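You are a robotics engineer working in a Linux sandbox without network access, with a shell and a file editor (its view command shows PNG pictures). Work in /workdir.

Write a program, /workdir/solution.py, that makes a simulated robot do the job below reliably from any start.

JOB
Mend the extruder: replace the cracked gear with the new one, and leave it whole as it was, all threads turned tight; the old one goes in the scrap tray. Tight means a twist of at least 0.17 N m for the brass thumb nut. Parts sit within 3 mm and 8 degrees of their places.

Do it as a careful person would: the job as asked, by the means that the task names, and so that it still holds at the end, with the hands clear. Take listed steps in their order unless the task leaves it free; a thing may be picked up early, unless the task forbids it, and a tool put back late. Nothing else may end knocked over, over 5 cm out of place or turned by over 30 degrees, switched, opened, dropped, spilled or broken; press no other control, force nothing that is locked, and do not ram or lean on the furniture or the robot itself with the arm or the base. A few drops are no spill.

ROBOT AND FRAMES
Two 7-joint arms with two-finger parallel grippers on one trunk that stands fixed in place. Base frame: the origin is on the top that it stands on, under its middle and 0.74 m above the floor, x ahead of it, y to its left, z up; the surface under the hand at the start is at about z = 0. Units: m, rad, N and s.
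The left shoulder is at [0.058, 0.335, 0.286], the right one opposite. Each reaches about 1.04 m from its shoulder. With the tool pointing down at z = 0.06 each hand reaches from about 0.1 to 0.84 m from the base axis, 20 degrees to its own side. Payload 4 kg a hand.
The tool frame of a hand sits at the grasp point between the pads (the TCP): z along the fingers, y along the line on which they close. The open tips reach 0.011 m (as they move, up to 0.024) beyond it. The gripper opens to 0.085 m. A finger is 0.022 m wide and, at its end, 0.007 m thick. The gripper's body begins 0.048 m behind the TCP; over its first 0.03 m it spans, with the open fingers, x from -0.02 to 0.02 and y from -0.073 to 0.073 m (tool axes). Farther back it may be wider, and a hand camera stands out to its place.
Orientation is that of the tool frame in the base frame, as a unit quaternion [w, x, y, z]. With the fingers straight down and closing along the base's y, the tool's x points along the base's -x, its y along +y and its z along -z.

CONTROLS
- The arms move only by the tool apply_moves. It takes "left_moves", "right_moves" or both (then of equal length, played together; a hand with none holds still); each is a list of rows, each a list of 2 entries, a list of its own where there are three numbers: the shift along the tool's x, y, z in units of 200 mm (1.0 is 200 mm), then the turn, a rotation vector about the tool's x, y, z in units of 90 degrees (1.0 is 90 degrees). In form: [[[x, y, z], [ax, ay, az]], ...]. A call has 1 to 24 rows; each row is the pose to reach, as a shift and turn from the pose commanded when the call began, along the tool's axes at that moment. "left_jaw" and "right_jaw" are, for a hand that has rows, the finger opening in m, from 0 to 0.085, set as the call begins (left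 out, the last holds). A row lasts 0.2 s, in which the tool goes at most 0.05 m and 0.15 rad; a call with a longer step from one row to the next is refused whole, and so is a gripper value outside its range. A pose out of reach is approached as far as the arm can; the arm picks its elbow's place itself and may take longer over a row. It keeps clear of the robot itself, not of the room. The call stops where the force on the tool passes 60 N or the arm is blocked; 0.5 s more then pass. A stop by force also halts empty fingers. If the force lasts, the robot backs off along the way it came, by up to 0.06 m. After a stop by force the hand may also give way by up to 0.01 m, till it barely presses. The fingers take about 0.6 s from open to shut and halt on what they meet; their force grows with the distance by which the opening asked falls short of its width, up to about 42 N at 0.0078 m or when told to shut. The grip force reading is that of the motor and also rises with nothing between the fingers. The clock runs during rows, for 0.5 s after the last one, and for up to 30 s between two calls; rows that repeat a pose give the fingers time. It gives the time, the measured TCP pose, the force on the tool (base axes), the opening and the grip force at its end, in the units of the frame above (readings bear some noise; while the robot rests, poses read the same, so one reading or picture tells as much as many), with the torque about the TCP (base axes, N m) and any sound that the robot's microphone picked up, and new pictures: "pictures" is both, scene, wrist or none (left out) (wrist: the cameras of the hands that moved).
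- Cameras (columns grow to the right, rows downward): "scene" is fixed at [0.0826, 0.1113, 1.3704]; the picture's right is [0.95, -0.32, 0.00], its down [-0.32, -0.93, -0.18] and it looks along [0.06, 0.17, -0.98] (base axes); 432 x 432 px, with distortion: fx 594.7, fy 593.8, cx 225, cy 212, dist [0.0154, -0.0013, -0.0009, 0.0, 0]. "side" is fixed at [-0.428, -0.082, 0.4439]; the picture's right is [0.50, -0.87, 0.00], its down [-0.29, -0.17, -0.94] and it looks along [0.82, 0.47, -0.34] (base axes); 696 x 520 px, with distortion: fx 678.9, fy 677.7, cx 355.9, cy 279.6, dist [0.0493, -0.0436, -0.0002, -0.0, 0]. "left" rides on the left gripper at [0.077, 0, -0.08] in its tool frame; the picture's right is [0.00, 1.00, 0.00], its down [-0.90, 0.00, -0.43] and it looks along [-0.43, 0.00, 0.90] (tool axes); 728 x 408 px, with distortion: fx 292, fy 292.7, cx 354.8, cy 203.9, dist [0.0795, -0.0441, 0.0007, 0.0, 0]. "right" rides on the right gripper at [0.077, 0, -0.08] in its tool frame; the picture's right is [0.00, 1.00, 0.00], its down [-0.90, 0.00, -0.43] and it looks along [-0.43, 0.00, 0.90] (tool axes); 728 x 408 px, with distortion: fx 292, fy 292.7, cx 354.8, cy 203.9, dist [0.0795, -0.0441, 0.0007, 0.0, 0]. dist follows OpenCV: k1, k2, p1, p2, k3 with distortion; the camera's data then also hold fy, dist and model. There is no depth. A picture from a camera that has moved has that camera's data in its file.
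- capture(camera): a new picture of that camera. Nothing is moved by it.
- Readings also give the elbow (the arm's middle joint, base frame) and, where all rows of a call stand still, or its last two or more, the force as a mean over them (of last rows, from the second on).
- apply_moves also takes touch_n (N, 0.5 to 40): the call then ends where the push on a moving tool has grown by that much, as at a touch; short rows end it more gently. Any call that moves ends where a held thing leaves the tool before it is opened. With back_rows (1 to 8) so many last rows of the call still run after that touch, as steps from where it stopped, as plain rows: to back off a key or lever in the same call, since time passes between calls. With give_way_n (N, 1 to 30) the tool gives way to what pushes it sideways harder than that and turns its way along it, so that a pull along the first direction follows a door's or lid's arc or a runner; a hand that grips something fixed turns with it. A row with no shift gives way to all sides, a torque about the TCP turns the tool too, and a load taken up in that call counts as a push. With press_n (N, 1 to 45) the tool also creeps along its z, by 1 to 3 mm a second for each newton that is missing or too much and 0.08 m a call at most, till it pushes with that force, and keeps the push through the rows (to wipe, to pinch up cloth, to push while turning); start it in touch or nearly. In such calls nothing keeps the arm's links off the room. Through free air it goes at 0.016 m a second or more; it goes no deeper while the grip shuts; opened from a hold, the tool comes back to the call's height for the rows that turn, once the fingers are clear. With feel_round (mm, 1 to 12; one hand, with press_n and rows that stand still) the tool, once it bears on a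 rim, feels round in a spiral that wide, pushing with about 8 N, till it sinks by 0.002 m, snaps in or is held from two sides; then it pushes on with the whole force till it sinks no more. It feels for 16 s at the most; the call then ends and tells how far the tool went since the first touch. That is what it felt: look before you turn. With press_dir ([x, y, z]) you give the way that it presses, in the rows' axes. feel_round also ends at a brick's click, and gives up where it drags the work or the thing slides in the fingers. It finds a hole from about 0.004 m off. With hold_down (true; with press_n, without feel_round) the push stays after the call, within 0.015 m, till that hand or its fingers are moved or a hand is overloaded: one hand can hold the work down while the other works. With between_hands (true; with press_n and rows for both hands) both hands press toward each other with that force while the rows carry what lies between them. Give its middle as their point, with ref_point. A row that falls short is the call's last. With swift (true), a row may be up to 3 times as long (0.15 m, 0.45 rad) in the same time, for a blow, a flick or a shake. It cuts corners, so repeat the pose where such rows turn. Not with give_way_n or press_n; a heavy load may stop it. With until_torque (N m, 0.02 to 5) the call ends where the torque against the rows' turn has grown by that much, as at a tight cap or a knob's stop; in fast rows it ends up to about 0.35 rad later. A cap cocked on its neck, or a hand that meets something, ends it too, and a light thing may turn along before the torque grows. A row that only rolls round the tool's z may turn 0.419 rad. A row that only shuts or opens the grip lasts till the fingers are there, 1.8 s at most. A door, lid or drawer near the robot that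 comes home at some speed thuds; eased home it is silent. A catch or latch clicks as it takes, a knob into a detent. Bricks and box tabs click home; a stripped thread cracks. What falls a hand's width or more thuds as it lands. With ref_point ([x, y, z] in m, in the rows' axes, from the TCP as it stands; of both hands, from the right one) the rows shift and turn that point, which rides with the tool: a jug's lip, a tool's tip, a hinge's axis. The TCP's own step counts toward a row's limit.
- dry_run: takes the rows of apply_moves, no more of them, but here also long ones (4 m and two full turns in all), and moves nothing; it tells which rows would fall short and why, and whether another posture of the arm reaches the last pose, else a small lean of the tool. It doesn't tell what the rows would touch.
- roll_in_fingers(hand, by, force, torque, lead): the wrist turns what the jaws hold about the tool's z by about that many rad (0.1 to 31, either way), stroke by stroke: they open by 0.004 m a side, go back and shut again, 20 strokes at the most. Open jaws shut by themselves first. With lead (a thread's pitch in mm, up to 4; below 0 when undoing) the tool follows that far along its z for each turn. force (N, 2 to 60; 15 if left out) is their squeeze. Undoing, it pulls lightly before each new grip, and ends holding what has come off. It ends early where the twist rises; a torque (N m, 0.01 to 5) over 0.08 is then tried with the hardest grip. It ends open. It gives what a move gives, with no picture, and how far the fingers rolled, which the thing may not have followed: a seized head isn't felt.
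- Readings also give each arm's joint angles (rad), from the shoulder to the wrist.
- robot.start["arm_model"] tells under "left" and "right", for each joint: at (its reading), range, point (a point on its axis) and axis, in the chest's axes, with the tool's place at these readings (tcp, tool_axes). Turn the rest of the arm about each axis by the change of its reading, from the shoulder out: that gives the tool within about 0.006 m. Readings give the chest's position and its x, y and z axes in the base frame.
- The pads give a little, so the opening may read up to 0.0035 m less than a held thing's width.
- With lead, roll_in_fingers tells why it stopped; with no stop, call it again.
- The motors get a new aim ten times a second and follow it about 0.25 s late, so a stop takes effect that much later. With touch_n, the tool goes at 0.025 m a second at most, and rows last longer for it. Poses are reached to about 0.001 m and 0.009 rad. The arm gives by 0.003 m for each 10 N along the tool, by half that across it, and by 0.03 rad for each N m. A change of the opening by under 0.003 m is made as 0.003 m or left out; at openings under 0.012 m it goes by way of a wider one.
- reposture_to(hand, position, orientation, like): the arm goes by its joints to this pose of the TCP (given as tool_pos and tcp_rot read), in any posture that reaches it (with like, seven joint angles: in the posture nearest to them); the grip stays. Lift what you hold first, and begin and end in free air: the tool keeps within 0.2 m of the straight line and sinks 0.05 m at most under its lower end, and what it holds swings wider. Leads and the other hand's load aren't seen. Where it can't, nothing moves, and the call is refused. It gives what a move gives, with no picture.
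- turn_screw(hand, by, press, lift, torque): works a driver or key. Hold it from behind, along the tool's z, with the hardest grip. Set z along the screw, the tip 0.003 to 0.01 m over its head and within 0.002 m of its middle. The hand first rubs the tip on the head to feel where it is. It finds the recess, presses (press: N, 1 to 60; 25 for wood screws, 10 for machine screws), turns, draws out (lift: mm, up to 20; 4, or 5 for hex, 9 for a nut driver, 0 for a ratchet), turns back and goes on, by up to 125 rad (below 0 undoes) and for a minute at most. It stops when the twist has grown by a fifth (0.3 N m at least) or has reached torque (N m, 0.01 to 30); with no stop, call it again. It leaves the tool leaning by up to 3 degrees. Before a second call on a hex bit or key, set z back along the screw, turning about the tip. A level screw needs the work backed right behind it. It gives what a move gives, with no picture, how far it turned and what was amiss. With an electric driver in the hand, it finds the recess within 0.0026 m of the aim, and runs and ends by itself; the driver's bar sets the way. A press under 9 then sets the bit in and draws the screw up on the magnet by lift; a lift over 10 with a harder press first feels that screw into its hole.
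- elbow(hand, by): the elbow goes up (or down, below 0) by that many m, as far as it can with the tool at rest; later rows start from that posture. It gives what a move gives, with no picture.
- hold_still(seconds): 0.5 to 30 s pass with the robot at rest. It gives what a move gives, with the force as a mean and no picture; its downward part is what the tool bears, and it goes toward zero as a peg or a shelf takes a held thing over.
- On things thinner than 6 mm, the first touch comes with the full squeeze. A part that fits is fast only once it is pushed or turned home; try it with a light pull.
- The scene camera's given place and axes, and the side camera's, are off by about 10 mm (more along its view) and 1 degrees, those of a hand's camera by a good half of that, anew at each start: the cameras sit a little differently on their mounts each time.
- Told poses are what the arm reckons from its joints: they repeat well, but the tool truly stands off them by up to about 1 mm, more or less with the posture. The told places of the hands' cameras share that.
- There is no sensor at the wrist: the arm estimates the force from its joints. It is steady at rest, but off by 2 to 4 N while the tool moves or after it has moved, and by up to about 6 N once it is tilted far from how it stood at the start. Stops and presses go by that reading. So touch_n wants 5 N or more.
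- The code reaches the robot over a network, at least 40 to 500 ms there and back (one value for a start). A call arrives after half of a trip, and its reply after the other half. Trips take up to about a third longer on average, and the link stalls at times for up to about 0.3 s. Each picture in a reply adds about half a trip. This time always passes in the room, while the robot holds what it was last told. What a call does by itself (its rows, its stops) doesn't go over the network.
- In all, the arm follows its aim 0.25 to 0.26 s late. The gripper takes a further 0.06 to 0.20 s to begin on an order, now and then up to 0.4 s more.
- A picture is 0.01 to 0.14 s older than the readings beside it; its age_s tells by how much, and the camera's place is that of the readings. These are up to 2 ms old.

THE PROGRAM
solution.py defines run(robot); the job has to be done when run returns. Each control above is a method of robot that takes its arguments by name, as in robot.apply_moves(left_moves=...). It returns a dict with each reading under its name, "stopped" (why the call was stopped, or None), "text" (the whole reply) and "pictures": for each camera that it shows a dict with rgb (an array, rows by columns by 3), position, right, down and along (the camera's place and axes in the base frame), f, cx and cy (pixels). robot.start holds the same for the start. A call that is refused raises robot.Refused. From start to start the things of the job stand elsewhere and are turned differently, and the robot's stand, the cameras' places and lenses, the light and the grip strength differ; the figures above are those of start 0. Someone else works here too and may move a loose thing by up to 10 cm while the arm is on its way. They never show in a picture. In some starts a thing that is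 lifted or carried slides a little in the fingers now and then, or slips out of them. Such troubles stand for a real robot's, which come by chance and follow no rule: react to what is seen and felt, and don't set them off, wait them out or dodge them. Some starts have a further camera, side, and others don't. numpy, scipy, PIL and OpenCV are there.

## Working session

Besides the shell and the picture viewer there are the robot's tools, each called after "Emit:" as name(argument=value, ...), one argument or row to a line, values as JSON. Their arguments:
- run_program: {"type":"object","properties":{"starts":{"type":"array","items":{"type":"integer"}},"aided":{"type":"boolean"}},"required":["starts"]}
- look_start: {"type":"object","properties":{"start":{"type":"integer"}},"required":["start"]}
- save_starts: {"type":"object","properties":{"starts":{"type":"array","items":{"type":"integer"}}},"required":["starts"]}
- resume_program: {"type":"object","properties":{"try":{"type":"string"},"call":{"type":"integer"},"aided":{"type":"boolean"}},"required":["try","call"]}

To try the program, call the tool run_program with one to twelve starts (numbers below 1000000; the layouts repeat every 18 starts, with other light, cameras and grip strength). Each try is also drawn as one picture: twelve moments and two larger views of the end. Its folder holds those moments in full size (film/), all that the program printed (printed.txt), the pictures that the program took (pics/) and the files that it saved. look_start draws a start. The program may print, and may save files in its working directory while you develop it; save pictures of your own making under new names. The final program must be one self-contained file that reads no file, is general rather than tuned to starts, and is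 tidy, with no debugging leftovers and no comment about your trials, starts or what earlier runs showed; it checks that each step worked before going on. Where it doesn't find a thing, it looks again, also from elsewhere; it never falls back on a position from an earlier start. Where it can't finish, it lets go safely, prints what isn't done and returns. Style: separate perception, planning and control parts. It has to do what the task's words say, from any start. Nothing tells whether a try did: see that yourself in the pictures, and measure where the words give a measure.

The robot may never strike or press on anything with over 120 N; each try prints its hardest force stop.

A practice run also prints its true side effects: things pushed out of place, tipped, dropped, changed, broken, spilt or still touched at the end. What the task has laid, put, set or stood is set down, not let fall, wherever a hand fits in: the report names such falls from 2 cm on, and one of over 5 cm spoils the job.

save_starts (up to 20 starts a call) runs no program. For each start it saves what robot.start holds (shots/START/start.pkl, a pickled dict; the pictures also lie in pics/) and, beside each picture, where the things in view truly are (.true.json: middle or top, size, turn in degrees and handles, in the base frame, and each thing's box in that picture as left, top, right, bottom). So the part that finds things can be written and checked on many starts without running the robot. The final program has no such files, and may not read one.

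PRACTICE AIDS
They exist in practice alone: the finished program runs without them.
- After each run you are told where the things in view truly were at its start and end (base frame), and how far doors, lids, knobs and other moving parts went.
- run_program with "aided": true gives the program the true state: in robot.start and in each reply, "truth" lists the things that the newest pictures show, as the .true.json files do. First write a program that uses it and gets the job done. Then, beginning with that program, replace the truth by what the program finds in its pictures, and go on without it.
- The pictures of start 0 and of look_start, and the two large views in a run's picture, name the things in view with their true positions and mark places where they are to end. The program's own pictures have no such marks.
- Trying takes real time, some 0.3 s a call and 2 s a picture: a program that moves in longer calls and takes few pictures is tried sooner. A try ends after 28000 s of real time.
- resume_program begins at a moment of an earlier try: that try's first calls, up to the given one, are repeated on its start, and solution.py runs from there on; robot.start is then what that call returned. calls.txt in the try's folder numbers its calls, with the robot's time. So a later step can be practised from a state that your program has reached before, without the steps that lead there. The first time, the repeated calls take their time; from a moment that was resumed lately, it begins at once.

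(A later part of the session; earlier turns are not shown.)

View /workdir/runs/028_start17/film.png

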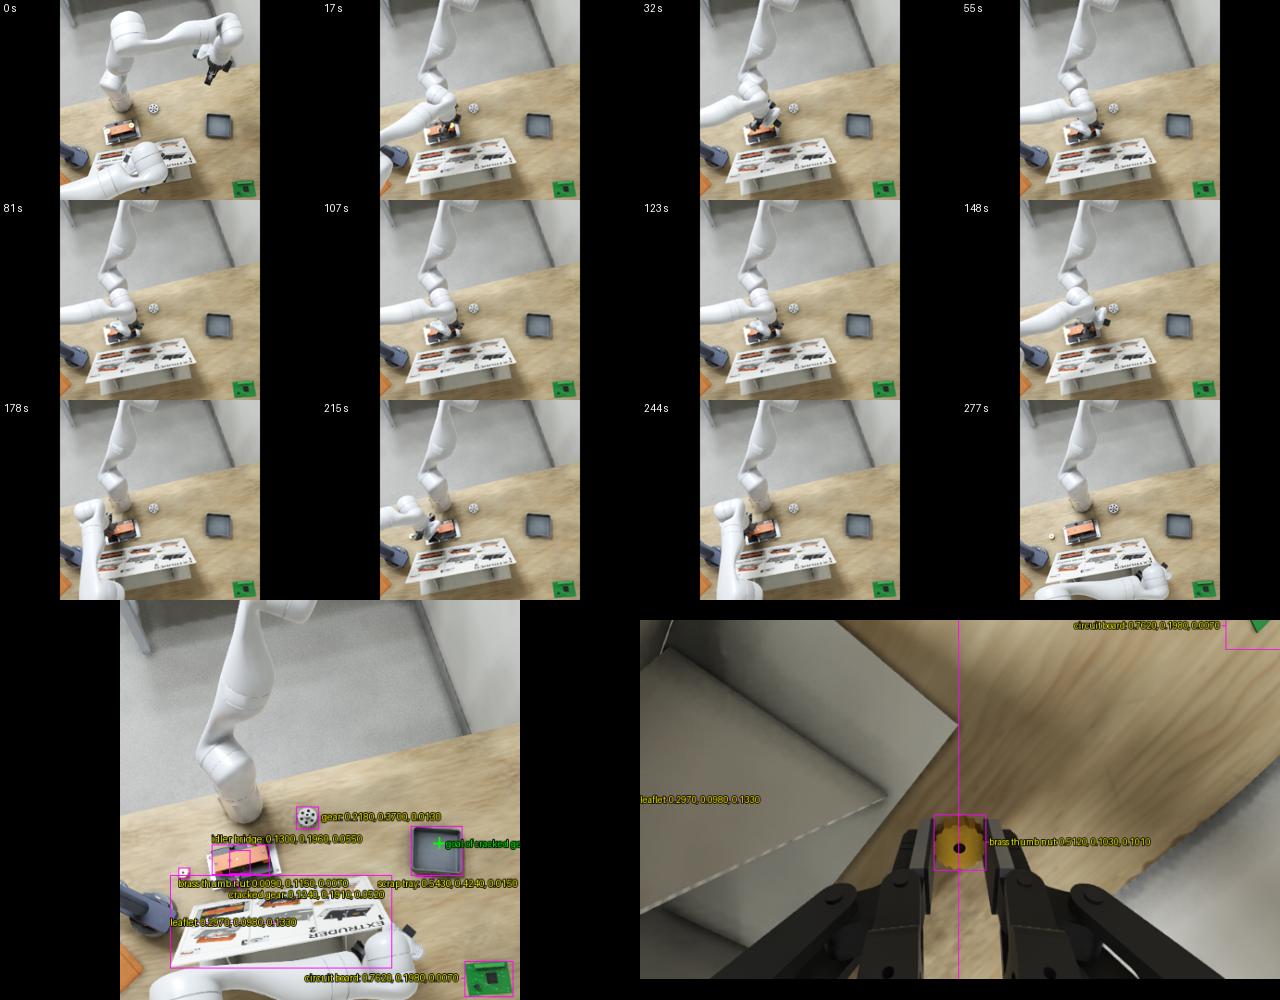

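View /workdir/shots/17/pics/000_side.png

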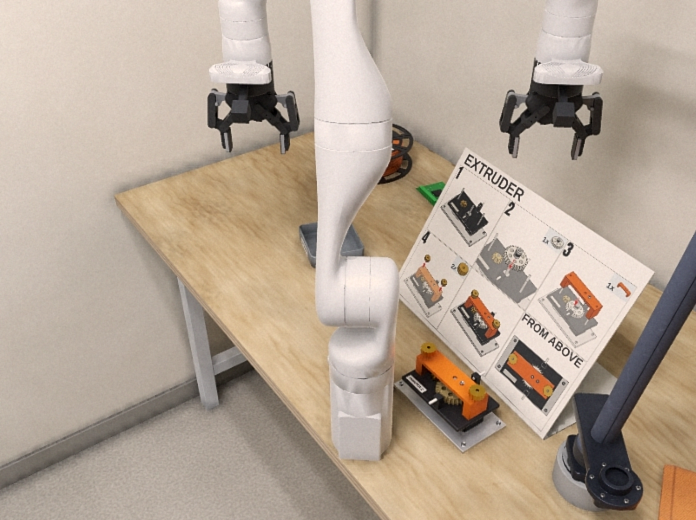

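```bash
cd /workdir && wc -l src/* && cat build.sh
```

```text
   166 src/p1_geometry.py
   125 src/p2_parts.py
   427 src/p3_perception.py
   466 src/p4_planning.py
   234 src/p5_arm.py
   437 src/p6_bench.py
   473 src/p7_job.py
  2328 total
#!/bin/bash
# build.sh [dev]
cd /workdir; cat src/p*.py > solution.py
[ "$1" = dev ] && cat dev/shim.py >> solution.py
[ -n "$2" ] && cat "$2" >> solution.py
python -c "import ast;ast.parse(open('/workdir/solution.py').read())" && wc -l solution.py
```

```bash
cd /workdir && cat src/p1_geometry.py src/p2_parts.py
```

```text
"""Mend the extruder: exchange its cracked gear for the new one.

The file has four parts: geometry, perception, planning and control.
Lengths are in metres, angles in radians, places in the robot's base frame.
"""
import itertools
import re
from dataclasses import dataclass, replace
from functools import cached_property

import cv2
import numpy as np
from scipy import ndimage
from scipy.spatial.transform import Rotation


class Trouble(Exception):
    """A step did not work."""


# =============================================================================
# Geometry
# =============================================================================

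UP = np.array([0.0, 0.0, 1.0])
DEGREE = np.pi / 180
FULL_TURN = 2 * np.pi


def heading(angle):
    return np.array([np.cos(angle), np.sin(angle), 0.0])


def bearing(vector):
    return float(np.arctan2(vector[1], vector[0]))


def level_distance(a, b):
    return float(np.hypot(a[0] - b[0], a[1] - b[1]))


def wrap(angle, period=FULL_TURN):
    return (angle + period / 2) % period - period / 2


def turn(vector):
    return Rotation.from_rotvec(vector).as_matrix()


def turn_z(angle):
    return turn(angle * UP)


def turn_vector(matrix):
    return Rotation.from_matrix(matrix).as_rotvec()


def ramp(value, low, high):
    return np.clip((value - low) / (high - low), 0, 1)


@dataclass(frozen=True)
class Frame:
    """A place with three axes, the columns of `axes`."""
    origin: np.ndarray
    axes: np.ndarray

    @staticmethod
    def upright(origin, yaw=0.0):
        return Frame(np.array(origin, float), turn_z(yaw))

    @property
    def yaw(self):
        return bearing(self.axes[:, 0])

    @property
    def tilt(self):
        return float(np.arccos(np.clip(self.axes[2, 2], -1, 1)))

    def outward(self, points):
        return np.asarray(points) @ self.axes.T + self.origin

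    def inward(self, points):
        return (np.asarray(points) - self.origin) @ self.axes

    def carry(self, local):
        return Frame(self.outward(local.origin), self.axes @ local.axes)

    def relate(self, other):
        return Frame(self.inward(other.origin), self.axes.T @ other.axes)

    def inverse(self):
        return Frame(-self.origin @ self.axes, self.axes.T)

    def shifted(self, shift):
        return Frame(self.origin + shift, self.axes)

    def nudged(self, change):
        """Shifted and turned along and about its own axes."""
        return self.carry(Frame(np.asarray(change[:3]), turn(change[3:])))


# A line is a list of rows: a point on it, then its direction there.

def ring(radius, z, count, centre=(0.0, 0.0), phase=0.0):
    angle = phase + np.arange(count) * FULL_TURN / count
    cos, sin = np.cos(angle), np.sin(angle)
    return np.c_[centre[0] + radius * cos, centre[1] + radius * sin, np.full(count, z), -sin, cos, 0 * sin]


def stretch(start, end, z, count):
    start, step = np.r_[start, z], np.r_[np.subtract(end, start), 0]
    share = (np.arange(count)[:, None] + 0.5) / count
    return np.c_[start + share * step, np.tile(step / np.linalg.norm(step), (count, 1))]


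def outline(half_x, half_y, z, count_x, count_y):
    return np.vstack([stretch((-half_x, y), (half_x, y), z, count_x) for y in (-half_y, half_y)]
                     + [stretch((x, -half_y), (x, half_y), z, count_y) for x in (-half_x, half_x)])


def spots(centres, radius, z):
    return np.vstack([ring(radius, z, 6, centre) for centre in centres])


def lifted(line, x, z):
    return line + [x, 0, z, 0, 0, 0]


def lattice(xs, ys, zs):
    return np.stack(np.meshgrid(xs, ys, zs, indexing="ij"), -1)


@dataclass(frozen=True)
class Solid:
    """An upright block, or a cylinder if it is as long as it is wide. A hole through it is (x, y, radius)."""
    length: float
    width: float
    bottom: float
    top: float
    centre: tuple = (0.0, 0.0)
    holes: tuple = ()

    @cached_property
    def corners(self):
        if self.length == self.width:
            plan = ring(self.length / 2, 0, 20)[:, :2]
        else:
            plan = np.array(list(itertools.product((-0.5, 0.5), repeat=2))) * [self.length, self.width]
        return np.array([(*point, z) for point in plan + self.centre for z in (self.bottom, self.top)])

    @cached_property
    def mouths(self):
        """The outlines of its holes at the bottom and at the top."""
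        return [np.reshape([ring(radius, z, 10, (x, y))[:, :3] for x, y, radius in self.holes], (-1, 10, 3))
                for z in (self.bottom, self.top)]

    def distance(self, points):
        plan = points[..., :2] - self.centre
        if self.length == self.width:
            level = np.maximum(np.linalg.norm(plan, axis=-1) - self.length / 2, 0)
        else:
            level = np.linalg.norm(np.maximum(np.abs(plan) - [self.length / 2, self.width / 2], 0), axis=-1)
        return np.hypot(level, points[..., 2] - np.clip(points[..., 2], self.bottom, self.top))


# =============================================================================
# The parts. Each has its origin in the middle of its underside.
# =============================================================================

@dataclass(frozen=True, eq=False)
class Part:
    name: str
    size: tuple              # length, width, height
    period: float            # the turn after which it looks the same; 0 if round
    tones: tuple             # (tone, points that have it)
    surround: np.ndarray     # points that show the table when it stands there
    rims: np.ndarray         # edges that stand out in a picture
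    solids: tuple            # what it is made of
    colour: str              # its main tone
    doubt: float = 0.45      # a search's score under which it isn't there
    width: float = 0.0       # where the fingers take it
    tip_height: float = 0.0  # of the fingertips over its underside
    flanks: tuple = ()       # the points by which it can be taken when it has tipped over, and its width there
    topple: float = 62 * DEGREE  # the tilt up to which it falls back upright

    @property
    def long(self):
        return self.size[0] > self.size[1]

    @property
    def radius(self):
        length, width, _ = self.size
        return float(np.hypot(length, width) / 2) if self.long else length / 2

    @property
    def middle(self):
        return self.size[2] / 2 * UP

    @property
    def handles(self):
        """The points by which it can be taken when it is about upright, and its width there."""
        return [(x, 0, self.tip_height + 0.012) for x in ((0, -0.025, 0.025, -0.05, 0.05) if self.long else (0,))], self.width

    def lowest(self, frame):
        return min(frame.outward(solid.corners)[:, 2].min() for solid in self.solids)


PITCH = 0.0008
STUD_X = (-0.056, 0.056)
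STUD_TOP = 0.082
SHAFT_X = 0.008
SHAFT_TOP = 0.071
SCREW_X = 0.0255
PLATE_TOP = 0.038
BRIDGE_TOP = 0.072
NUT_TIGHT = 0.0715
NUT_LOOSE = 0.076
GEAR_SEAT = 0.039
FLUTES = 16
FLUTE = FULL_TURN / FLUTES
TRAY_FLOOR = 0.004

NUT_BORE = ((0, 0, 0.00265),)
NUT = Part(
    "thumb nut", (0.0238, 0.0238, 0.014), 0.0,
    tones=(("brass", np.vstack([ring(0.0055, 0.014, 8), ring(0.0095, 0.014, 12)])),
           ("pit", spots([(0, 0)], 0.0013, 0.014))),
    surround=ring(0.021, 0.007, 16),
    rims=np.vstack([ring(0.0117, 0.014, 36), ring(0.00265, 0.014, 20)]),
    solids=(Solid(0.0236, 0.0236, 0.004, 0.014, holes=NUT_BORE), Solid(0.014, 0.014, 0, 0.004, holes=NUT_BORE)),
    colour="brass", width=0.024, tip_height=0.0035, flanks=([(0, 0, 0.009)], 0.024))

GEAR_HOLES = ring(0.0155, 0.010, 6)[:, :2]
GEAR_WEB = np.vstack([ring(0.0155, 0.010, 6, phase=30 * DEGREE), ring(0.0215, 0.010, 18)])
GEAR_BORE = ((0, 0, 0.003),)
GEAR = Part(
    "gear", (0.056, 0.056, 0.026), 60 * DEGREE,
    tones=(("pit", spots(GEAR_HOLES, 0.002, 0.010)), ("plain", GEAR_WEB)),
    surround=ring(0.038, 0.005, 20),
    rims=np.vstack([ring(0.0037, 0.010, 14, hole) for hole in GEAR_HOLES]
                   + [ring(0.007, 0.026, 24), ring(0.003, 0.026, 14)]),
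    solids=(Solid(0.055, 0.055, 0, 0.010, holes=GEAR_BORE + tuple((x, y, 0.0037) for x, y in GEAR_HOLES)),
            Solid(0.014, 0.014, 0.010, 0.026, holes=GEAR_BORE)),
    colour="tan", width=0.014, tip_height=0.0145, flanks=([(0, 0, 0.005)], 0.056))
NEW_GEAR = replace(GEAR, name="new gear", tones=GEAR.tones + (("grey", GEAR_WEB),), colour="grey")
OLD_GEAR = replace(GEAR, name="cracked gear", tones=GEAR.tones + (("tan", GEAR_WEB),))

BRIDGE_FACE = np.vstack([stretch((-0.042, y), (0.042, y), 0.034, 10) for y in (-0.014, -0.007, 0.007, 0.014)])
BRIDGE_RIMS = np.vstack([stretch((-0.042, y), (0.042, y), 0.034, 20) for y in (-0.018, 0.018)]
                        + [ring(0.0033, 0.034, 16, (SHAFT_X, 0))])
BRIDGE_ENDS = [(x, 0) for x in STUD_X]
BRIDGE = Part(
    "idler bridge", (0.126, 0.036, 0.034), FULL_TURN,
    tones=(("orange", np.vstack([BRIDGE_FACE, spots(BRIDGE_ENDS, 0.006, 0.034)])),
           ("pit", spots(BRIDGE_ENDS, 0.0015, 0.034))),
    surround=outline(0.082, 0.037, 0.017, 8, 3),
    rims=np.vstack([BRIDGE_RIMS] + [ring(0.0029, 0.034, 20, end) for end in BRIDGE_ENDS]),
    solids=(Solid(0.126, 0.036, 0.027, 0.034, holes=tuple((x, 0, 0.003) for x in (*STUD_X, SHAFT_X))),
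            *[Solid(0.014, 0.036, 0, 0.027, end, ((*end, 0.003),)) for end in BRIDGE_ENDS]),
    colour="orange", width=0.036, tip_height=0.0195, flanks=([(x, 0, 0.008) for x in STUD_X], 0.014),
    topple=30 * DEGREE)

EXTRUDER = Part(
    "extruder", (0.17, 0.12, 0.086), FULL_TURN,
    tones=(("orange", lifted(BRIDGE_FACE, 0, PLATE_TOP)),
           ("brass", lifted(NUT.tones[0][1], STUD_X[0], BRIDGE_TOP)),
           ("brass", lifted(NUT.tones[0][1], STUD_X[1], BRIDGE_TOP)),
           ("dark", np.vstack([stretch((-0.01, y), (0.06, y), PLATE_TOP, 8) for y in (-0.035, 0.035)]))),
    surround=outline(0.11, 0.078, 0.01, 10, 6),
    rims=np.vstack([lifted(BRIDGE_RIMS, 0, PLATE_TOP)] + [lifted(NUT.rims, x, 0.071) for x in STUD_X]),
    solids=(Solid(0.17, 0.09, 0, 0.004), Solid(0.132, 0.085, 0, PLATE_TOP), Solid(0.024, 0.024, 0, 0.05, (-0.03, 0)),
            Solid(0.006, 0.006, 0, SHAFT_TOP, (SHAFT_X, 0)), *[Solid(0.005, 0.005, 0, STUD_TOP, end) for end in BRIDGE_ENDS],
            *[Solid(0.012, 0.03, 0, 0.063, (0.017, y)) for y in (-0.045, 0.045)]),
    colour="dark", doubt=0.15)

TRAY = Part(
    "scrap tray", (0.12, 0.11, 0.03), np.pi,
    tones=(("slate", outline(0.053, 0.048, 0.03, 8, 8)), ("slate", outline(0.041, 0.036, 0.02, 4, 4))),
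    surround=outline(0.072, 0.067, 0.02, 8, 8),
    rims=outline(0.058, 0.053, 0.03, 20, 20),
    solids=(Solid(0.12, 0.11, 0, TRAY_FLOOR), *[Solid(0.12, 0.004, 0, 0.03, (0, y)) for y in (-0.053, 0.053)],
            *[Solid(0.004, 0.11, 0, 0.03, (x, 0)) for x in (-0.058, 0.058)]),
    colour="slate", doubt=0.7)


def fingertip(opening):
    """How far the fingertips reach beyond the grasp point."""
    return np.sqrt(0.057 ** 2 - (opening / 2 - 0.0053) ** 2) - 0.0322
```

```bash
cd /workdir && cat src/p3_perception.py
```

```text
# =============================================================================
# Perception
# =============================================================================

WOOD_TINT = np.array([0.09, -0.19])
"""By how much the table's top differs from grey, in log(red/green) and log(blue/green)."""


class Camera:
    """What has been learnt about one camera: how it sits on its mount and how it shows the table."""

    def __init__(self):
        self.mount = np.zeros(6)
        self.wood = None
        self.calibrated = False

    def learn_colours(self, view):
        """The table's colour is the commonest one that has a grey to go with it."""
        colours, seen = view.sample(lattice(np.arange(-0.1, 0.6, 0.004), np.arange(-0.5, 0.6, 0.004), 0)[:, :, 0])
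        colours = colours[seen & (colours[..., 2] > 4.2) & (colours[..., 2] < 5.53)]
        bins = np.arange(-0.6, 0.6, 0.01)
        counts = ndimage.gaussian_filter(np.histogram2d(colours[:, 0], colours[:, 1], (bins, bins))[0], 2)
        greys = ndimage.shift(ndimage.gaussian_filter(counts, 2), WOOD_TINT / 0.01, order=1)
        likely = np.exp(-0.5 * ((bins[:-1] - WOOD_TINT[1]) / 0.15) ** 2)
        score = counts * np.sqrt(greys + 0.002 * counts.max()) * likely
        tint = bins[list(np.unravel_index(score.argmax(), score.shape))] + 0.005
        alike = colours[np.abs(colours[:, :2] - tint).max(1) < 0.05]
        self.wood = np.median(alike, 0) if len(alike) else np.r_[WOOD_TINT, 5.0]


class View:
    """One picture. `hand` and `opening` tell where the fingers hide it, if it is a hand camera's."""

    def __init__(self, picture, camera, hand=None, opening=0.0):
        self.camera = camera
        self.hand = hand
        axes = np.array([picture["right"], picture["down"], picture["along"]], float).T
        self.told = Frame(np.array(picture["position"], float), Rotation.from_matrix(axes).as_matrix())
        self.focus = np.array([picture["f"], picture.get("fy", picture["f"])])
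        self.middle = np.array([picture["cx"], picture["cy"]])
        self.distortion = np.array(picture.get("dist", np.zeros(5)), float)
        self.rgb = cv2.GaussianBlur(np.asarray(picture["rgb"], np.float32), (0, 0), 0.6)
        light = np.log(self.rgb + 8)
        self.colours = np.dstack([light[..., 0] - light[..., 1], light[..., 2] - light[..., 1], light[..., 1]])
        self.clear = np.ones(self.rgb.shape[:2], np.uint8)
        if hand is not None:
            self.hide_fingers(opening)

    @property
    def eye(self):
        return self.told.nudged(self.camera.mount)

    def hide_fingers(self, opening):
        tip = fingertip(opening)
        inner, outer = opening / 2 - 0.0015, opening / 2 + 0.009
        sections = [(tip + 0.001, 0.012, inner, outer), (tip - 0.04, 0.012, inner, outer + 0.006),
                    (tip - 0.045, 0.015, inner, outer + 0.02), (-0.055, 0.02, inner, 0.075)]
        for side, k in itertools.product((-1, 1), range(len(sections) - 1)):
            corners = [(x, side * y, z) for z, half, near, far in sections[k:k + 2]
                       for x in (-half, half) for y in (near, far)]
            self.paint(self.clear, self.hand.outward(corners), 0)

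    def paint(self, mask, corners, value):
        if (self.eye.inward(corners)[:, 2] > 0.01).all():
            pixels = np.clip(self.project(corners), -3000, 3000)
            cv2.fillConvexPoly(mask, cv2.convexHull(np.round(pixels).astype(np.int32)), value)

    def project(self, points, eye=None):
        local = (eye or self.eye).inward(points)
        flat = local[..., :2] / np.maximum(local[..., 2:], 1e-4)
        x, y = flat[..., 0], flat[..., 1]
        k1, k2, p1, p2, k3 = self.distortion
        square = np.minimum(x * x + y * y, 2.0)
        gain = 1 + square * (k1 + square * (k2 + square * k3))
        bent = np.stack([x * gain + 2 * p1 * x * y + p2 * (square + 2 * x * x),
                         y * gain + p1 * (square + 2 * y * y) + 2 * p2 * x * y], -1)
        return np.clip(bent * self.focus + self.middle, -1e4, 1e4)

    def pixel_size(self, point):
        return max(self.eye.inward(point)[2], 0.05) / self.focus[0]

    @staticmethod
    def read(image, pixels, mode=cv2.INTER_LINEAR):
        return cv2.remap(image, pixels.astype(np.float32), None, mode)

    def sample(self, grid):
        """The colours at a grid of points, and which of the points are in sight."""
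        pixels = self.project(grid)
        return self.read(self.colours, pixels), self.read(self.clear, pixels, cv2.INTER_NEAREST) > 0

    def tone(self, name, colours, cell=None):
        """How well colours fit a named tone, from 0 to 1."""
        red, blue, light = np.moveaxis(colours - self.camera.wood.astype(np.float32), -1, 0)
        warmth = 1 + 2.04 * red - 4.3 * blue
        hue = 0.9 * red + 0.43 * blue
        redness = hue + 0.025 * (warmth - 1)
        glare = min(0.24, 5.56 - float(self.camera.wood[2]))
        if name in ("pit", "plain"):
            span = 2 * int(0.0055 / cell) + 1
            hollow = cv2.morphologyEx(light, cv2.MORPH_BLACKHAT, cv2.getStructuringElement(cv2.MORPH_ELLIPSE, (span, span)))
            pit = ramp(hollow, 0.08, 0.45)
            return pit if name == "pit" else 1 - pit
        return {
            "wood": lambda: (ramp(warmth, 0.3, 0.55) * ramp(warmth, 3.0, 2.2) * ramp(np.abs(hue), 0.11, 0.07)
                             * ramp(light, -1.4, -1.0)),
            "orange": lambda: ramp(redness, 0.04, 0.11) * ramp(warmth, 0.7, 1.3),
            "brass": lambda: np.maximum(ramp(redness, -0.01, -0.07) * ramp(warmth, 0.7, 1.3),
                                        0.8 * ramp(light, glare - 0.08, glare)),
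            "grey": lambda: ramp(warmth, 0.8, 0.45) * ramp(light, -1.0, -0.6),
            "tan": lambda: ramp(warmth, 0.5, 0.9) * ramp(hue, 0.2, 0.1),
            "slate": lambda: ramp(warmth, 0.6, 0.25) * ramp(light, 0.35, 0.1) * ramp(light, -2.0, -1.6),
            "dark": lambda: ramp(light, -0.15, -0.45),
        }[name]()


UNSEEN = 0.35
"""How well a point that is out of sight counts as fitting any tone."""


@dataclass
class Sighting:
    frame: Frame
    score: float


def best_of(sightings):
    return max(sightings, key=lambda sighting: sighting.score)


def search(view, part, centre, reach, on_table=True, avoid=()):
    """The upright pose within `reach` of `centre`, at its height, at which the part's tones fit best.

    `avoid` lists (place, radius) where it is not to be looked for."""
    cell = max(0.7 * view.pixel_size(centre), part.radius / 50, reach / 400)
    tones = part.tones + ((("wood", part.surround),) if on_table else ())
    margin = int(max(np.hypot(points[:, 0], points[:, 1]).max() for _, points in tones) / cell) + 2
    half = int(reach / cell) + 1 + margin
    steps = np.arange(-half, half + 1) * cell
    grid = lattice(steps, steps, 0)[:, :, 0] + centre
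    span = min(part.period, np.pi)
    yaws = np.arange(0, span, min(1.5 * cell / part.radius, 5 * DEGREE)) if span else np.zeros(1)

    promise = (np.linalg.norm(grid - centre, axis=-1) <= reach).astype(np.float32)
    for place, radius in avoid:
        promise *= np.linalg.norm((grid - place)[..., :2], axis=-1) > radius
    samples = {z: view.sample(grid + z * UP) for z in {points[0, 2] for _, points in tones}}
    layers = []
    for name, points in tones:
        colours, seen = samples[points[0, 2]]
        layer = np.where(seen, view.tone(name, colours, cell), UNSEEN).astype(np.float32)
        cells = np.round([points[:, :3] @ turn_z(yaw).T / cell for yaw in yaws]).astype(int)
        kernel = np.zeros((2 * margin + 1,) * 2, np.float32)
        np.add.at(kernel, (cells[..., 0] + margin, cells[..., 1] + margin), 1 / cells[..., 0].size)
        promise *= cv2.filter2D(layer * seen, -1, kernel) + 0.01
        layers.append((layer.ravel(), cells[..., 0] * len(steps) + cells[..., 1]))

    count = min(2500, int((promise > 0).sum()))
    if not count:
        return Sighting(Frame.upright(centre), 0.0)
    places = np.argpartition(-promise.ravel(), count)[:count]
    scores = np.prod([[layer[places[:, None] + offsets].mean(1) for offsets in by_yaw] for layer, by_yaw in layers], 0)
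    best_yaw, best_place = np.unravel_index(scores.argmax(), scores.shape)
    points = grid.reshape(-1, 3)[places]
    peak = ((scores[best_yaw] >= 0.95 * scores.max())
            & (np.linalg.norm(points - points[best_place], axis=1) < part.radius / 3))
    return Sighting(Frame.upright(points[peak].mean(0), yaws[best_yaw]), float(scores.max()))


def face_bridge(views, part, frame):
    """Of the bridge's two ways round, the one with the shaft's hole and the screw where they are seen."""
    if part.period < FULL_TURN:
        return frame
    marks = spots([(SHAFT_X, 0), (SCREW_X, 0)], 0.0015, BRIDGE_TOP if part is EXTRUDER else part.size[2])[None, :, :3]
    ways = [frame, frame.nudged([0, 0, 0, 0, 0, np.pi])]
    return min(ways, key=lambda way: sum(view.tone("orange", view.sample(way.outward(marks))[0]).sum() for view in views))


def find_edges(view, rims, frame, eye, span):
    """For each point of the rims the strongest edge within `span` pixels across it."""
    points = frame.outward(rims[:, :3])
    pixels = view.project(points, eye)
    along = view.project(points + 1e-4 * rims[:, 3:] @ frame.axes.T, eye) - pixels
    across = np.c_[along[:, 1], -along[:, 0]] / (np.linalg.norm(along, axis=1, keepdims=True) + 1e-12)
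    offsets = np.arange(-span - 1, span + 1.01, 0.5)
    track = pixels[:, None] + offsets[None, :, None] * across[:, None]
    profile = view.read(view.rgb, track)
    clear = view.read(view.clear, track, cv2.INTER_NEAREST)
    slope = np.linalg.norm(profile[:, 2:] - profile[:, :-2], axis=2) * clear[:, 2:] * clear[:, :-2]
    offsets = offsets[1:-1]
    peak = np.argmax((slope * np.exp(-0.5 * (offsets / span) ** 2))[:, 1:-1], 1) + 1
    before, top, after = (slope[np.arange(len(peak)), peak + k] for k in (-1, 0, 1))
    offset = offsets[peak] + 0.25 * (before - after) / np.minimum(before - 2 * top + after, -1e-6)
    seen = clear[:, clear.shape[1] // 2 - 2:clear.shape[1] // 2 + 3].all(1)
    found = seen & (top >= before) & (top >= after) & (top > 6)
    return pixels + offset[:, None] * across, across, found, seen


# How far a thing may be expected to shift along and turn about its own axes.
ON_A_LEVEL = np.array([0.01, 0.01, 0, 0, 0, 0.2])
IN_THE_AIR = np.array([0.01, 0.01, 0.01, 0.03, 0.03, 0.2])
IN_THE_FINGERS = np.array([0.0007, 0.0005, 0.003, 0, 0.03, 0.01])
MOUNT_PLAY = np.array([0.005, 0.005, 0.007, 0.01, 0.01, 0.01])


def settle(misses, values, scatter, outlier):
    """Robust least squares on pixel misses, with a unit prior on each value."""
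    for _ in range(5):
        miss = misses(values)
        slopes = np.array([(misses(values + step) - miss) / 1e-4 for step in 1e-4 * np.eye(len(values))])
        weighted = slopes / (1 + (miss / outlier) ** 2) / scatter ** 2
        values = values - np.linalg.solve(weighted @ slopes.T + np.eye(len(values)), weighted @ miss + values)
    return values


def edge_misses(view, part, frame, eye, edges):
    pixels, across, found, _ = edges
    return ((view.project(frame.outward(part.rims[:, :3]), eye) - pixels) * across).sum(1)[found]


def share_on_edges(view, part, frame, edges, within):
    """The share of the rims in sight that lies within so many pixels of an edge."""
    close = np.abs(edge_misses(view, part, frame, view.eye, edges)) < within
    return close.sum() / max(edges[3].sum(), 0.4 * len(part.rims))


def fit(view, part, frame, play=ON_A_LEVEL, spans=(3, 2, 2), pivot=None):
    """Refines a part's pose so that its rims lie on edges; `play` is along the axes of `pivot`."""
    free, eye, pivot = np.flatnonzero(play), view.eye, pivot or frame
    local = pivot.relate(frame)

    def pose(values):
        return pivot.nudged(np.bincount(free, values, 6) * play).carry(local)

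    values = np.zeros(len(free))
    for span in spans:
        edges = find_edges(view, part.rims, pose(values), eye, span)
        values = settle(lambda v: edge_misses(view, part, pose(v), eye, edges), values, 1.5, span / 4)
    return Sighting(pose(values), share_on_edges(view, part, pose(values), edges, 0.8))


def locate(view, part, centre, reach, on_table=True, avoid=()):
    """A part's pose from a hand camera's picture, or None."""
    rough = search(view, part, centre, reach, on_table, avoid)
    if rough.score < part.doubt:
        return None
    frame = face_bridge([view], part, rough.frame)
    if view.camera.calibrated:
        fine = fit(view, part, frame, spans=(4, 3, 2, 2))
    else:
        fine = fit(view, part, frame, IN_THE_AIR, (10, 6, 3, 2) if part.radius > 0.05 else (4, 3, 2, 2))
    return fine if fine.score > 0.4 else None


def sits_at(view, part, frame):
    """Whether a part is seen in this pose."""
    found = fit(view, part, frame, spans=(4, 3, 2, 2))
    return found.score > 0.35 and level_distance(found.frame.origin, frame.origin) < 0.002


def locate_in_hand(view, part, in_hand):
    """How a held part lies in the hand now, given how it lay: it may have slid down and turned between the pads."""
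    pads = Frame.upright(view.hand.outward([0, 0, fingertip(part.width) - 0.005]), view.hand.yaw)
    local = pads.relate(view.hand.carry(in_hand))

    def attempt(sag, tilt):
        return fit(view, part, pads.nudged([0, 0, -sag, 0, tilt, 0]).carry(local), IN_THE_FINGERS, (3, 2, 2), pads)

    best = attempt(0, 0)
    tries = itertools.product(np.arange(6) * 0.002, np.arange(-2, 3) * 7 * DEGREE)
    other = best_of(attempt(*start) for start in tries)
    best = other if other.score > best.score + 0.12 else best
    return Sighting(view.hand.relate(best.frame), best.score)


def glimpse(view, part, centre, reach, on_table, avoid):
    """Where within `reach` of `centre` something most like a part in any posture shows."""
    tones = tuple(tone for tone in part.tones if tone[0] != "pit") if part.tones[0][0] == part.colour else part.tones
    return search(view, replace(part, tones=tones), centre, reach, on_table, avoid)


class Patch:
    """What a view shows of a part about a point, laid out square to the line of sight."""
    PIT_WEIGHT = 1.5

    def __init__(self, view, part, centre, reach):
        self.part, self.cell = part, min(part.radius / 20, 0.0015)
        eye = view.eye
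        self.range = np.linalg.norm(centre - eye.origin)
        towards = Rotation.align_vectors(centre - eye.origin, eye.axes[:, 2])[0].as_matrix()
        self.frame = Frame(eye.origin, towards @ eye.axes)
        self.half, self.play = int((1.15 * part.radius + 0.003) / self.cell), int(reach / self.cell) + 2
        steps = np.arange(-self.half - self.play, self.half + self.play + 1) * self.cell
        colours, seen = view.sample(self.frame.outward(lattice(steps, steps, self.range)[:, :, 0].swapaxes(0, 1)))
        looks = [view.tone(part.colour, colours), self.PIT_WEIGHT * view.tone("pit", colours, self.cell)]
        self.looks = np.dstack([look * seen for look in looks]).astype(np.float32)

    def cells(self, points):
        local = self.frame.inward(points)
        return local[..., :2] / local[..., 2:] * self.range / self.cell

    def likeness(self, frame):
        """How well the part's outline and holes in this pose match, for each shift across the line of sight."""
        sketch = np.zeros((2 * self.half + 1,) * 2 + (2,), np.float32)
        height = frame.inward(self.frame.origin)[2]

        def corners(points):
            return np.round(8 * (self.cells(frame.outward(points)) + self.half)).astype(np.int32)

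        for solid in sorted(self.part.solids, key=lambda solid: -abs(height - np.clip(height, solid.bottom, solid.top))):
            cv2.fillConvexPoly(sketch, cv2.convexHull(corners(solid.corners)), (1, 0), shift=3)
            for mouth in corners(solid.mouths[int(height > solid.top)]):
                cv2.fillConvexPoly(sketch, mouth, (0.5, self.PIT_WEIGHT), shift=3)
        return cv2.matchTemplate(self.looks, cv2.GaussianBlur(sketch, (0, 0), 0.8), cv2.TM_CCOEFF_NORMED)


def all_postures(part):
    """Axes spread over all the ways in which a part can lie."""
    postures = []
    for tilt in np.arange(0, 181, 18) * DEGREE:
        for side in np.linspace(0, FULL_TURN, int(20 * abs(np.sin(tilt))) + 1, endpoint=False):
            postures += [turn(tilt * heading(side)) @ turn_z(spin)
                         for spin in np.arange(0, min(part.period, np.pi) or 0.1, 15 * DEGREE)]
    return postures


def pose_rater(views, part, centre, extent, step):
    """A function that finds the best place for a part with given axes, its middle within `extent` of `centre`."""
    shifts = lattice(*[np.arange(-round(half / step), round(half / step) + 1) * step for half in extent])
    shifts = shifts.reshape(-1, shifts.shape[2], 3)
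    patches = [Patch(view, part, centre, np.linalg.norm(extent)) for view in views]
    offsets = [(patch.cells(centre + shifts) + patch.play).astype(np.float32) for patch in patches]

    def rate(axes):
        frame = Frame(centre - axes @ part.middle, axes)
        scores = sum(View.read(patch.likeness(frame), offset) for patch, offset in zip(patches, offsets)) / len(views)
        scores = scores * ramp(part.lowest(frame) + shifts[0, :, 2], -0.02, -0.002)
        best = np.unravel_index(scores.argmax(), scores.shape)
        return Sighting(frame.shifted(shifts[best]), float(scores[best]))

    return rate


def find_posture(views, part, centres):
    """The pose of a part that lies anyhow with its middle near one of the centres, from views from several sides."""
    postures, rough = all_postures(part), []
    for centre in centres:
        rate = pose_rater(views, part, centre, (0.03, 0.03, 0.016), 0.002)
        rough += [rate(axes) for axes in postures]
    rough.sort(key=lambda sighting: -sighting.score)
    refined = []
    while rough and len(refined) < 5:
        frame = rough[0].frame
        rough = [other for other in rough if frame.relate(other.frame).tilt > 40 * DEGREE]
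        rate = pose_rater(views, part, frame.outward(part.middle), (0.005,) * 3, 0.0005)
        best = rate(frame.axes)
        for step in np.array([8, 8, 4, 4, 2, 2]) * DEGREE:
            best = best_of(rate(turn(step * np.array(change)) @ best.frame.axes)
                           for change in itertools.product((0, -1, 1), repeat=3))
        refined.append(best)
    return best_of(refined)


class Calibration:
    """Finds how a hand's camera sits on its mount from views of one part that stands on the table."""

    def __init__(self, camera, part):
        self.camera, self.part = camera, part
        self.views, self.edges = [], {}
        self.frame = None

    def add(self, view, sighting):
        """Takes in a view, with the part's pose as it alone shows it, if it does."""
        self.views.append(view)
        if sighting:
            frame = sighting.frame
            self.frame = self.frame or Frame.upright(frame.origin * [1, 1, 0], frame.yaw)
            surplus = frame.yaw - self.frame.yaw - wrap(frame.yaw - self.frame.yaw, min(self.part.period, np.pi) or 1e-9)
            self.edges[view] = find_edges(view, self.part.rims, frame.nudged([0, 0, 0, 0, 0, -surplus]), view.eye, 2)
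            self.adjust((30, 3, 1))

    def adjust(self, outliers):
        start = self.frame

        def unpack(values):
            return start.nudged(np.bincount([0, 1, 5], values[:3], 6) * 2 * ON_A_LEVEL), values[3:] * MOUNT_PLAY

        def misses(values):
            frame, mount = unpack(values)
            return np.concatenate([edge_misses(view, self.part, frame, view.told.nudged(mount), edges)
                                   for view, edges in self.edges.items()])

        values = np.r_[0, 0, 0, self.camera.mount / MOUNT_PLAY]
        for outlier in outliers:
            values = settle(misses, values, 2.5, outlier)
        self.frame, self.camera.mount = unpack(values)

    def finish(self):
        """Fits all views together, and returns whether they agree; if not, what was learnt is dropped."""
        if self.frame is not None:
            for span in (4, 3, 2, 2):
                self.frame = face_bridge(self.views, self.part, self.frame)
                self.edges = {view: find_edges(view, self.part.rims, self.frame, view.eye, span) for view in self.views}
                self.adjust([span / 3])
        agreeing = [share_on_edges(view, self.part, self.frame, edges, 1.2) > 0.4 for view, edges in self.edges.items()]
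        self.camera.calibrated = sum(agreeing) >= max(3, len(self.views) - 2)
        if not self.camera.calibrated:
            self.camera.mount = np.zeros(6)
        return self.camera.calibrated


def flute_ripple(view, base):
    """The ripple that a nut's flutes make along its rim, as a phase at each point, and where that is in sight."""
    rims = np.array([ring(radius, NUT.size[2], 10 * FLUTES)[:, :3] for radius in np.linspace(0.0105, 0.0125, 5)])
    colours, seen = view.sample(base + rims)
    detail = (colours - ndimage.uniform_filter1d(colours, 10, axis=1, mode="wrap")) * [1, 1, 0.5]
    wave = np.exp(1j * FLUTES * np.arctan2(rims[..., 1:2], rims[..., :1]))
    ripple = ndimage.uniform_filter1d(detail * wave, 20, axis=1, mode="wrap")
    return ripple / (np.abs(ripple) + 0.03), ndimage.minimum_filter1d(seen, 20, axis=1, mode="wrap")


def stillness(before, after, base):
    """From 1 if two views from one place show a nut's flutes alike, to -1 if it has turned by half a flute."""
    (first, seen), (second, seen_too) = flute_ripple(before, base), flute_ripple(after, base)
    first, second = first[seen & seen_too], second[seen & seen_too]
    return np.vdot(first, second).real / (np.linalg.norm(first) * np.linalg.norm(second) + 1e-9)
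```

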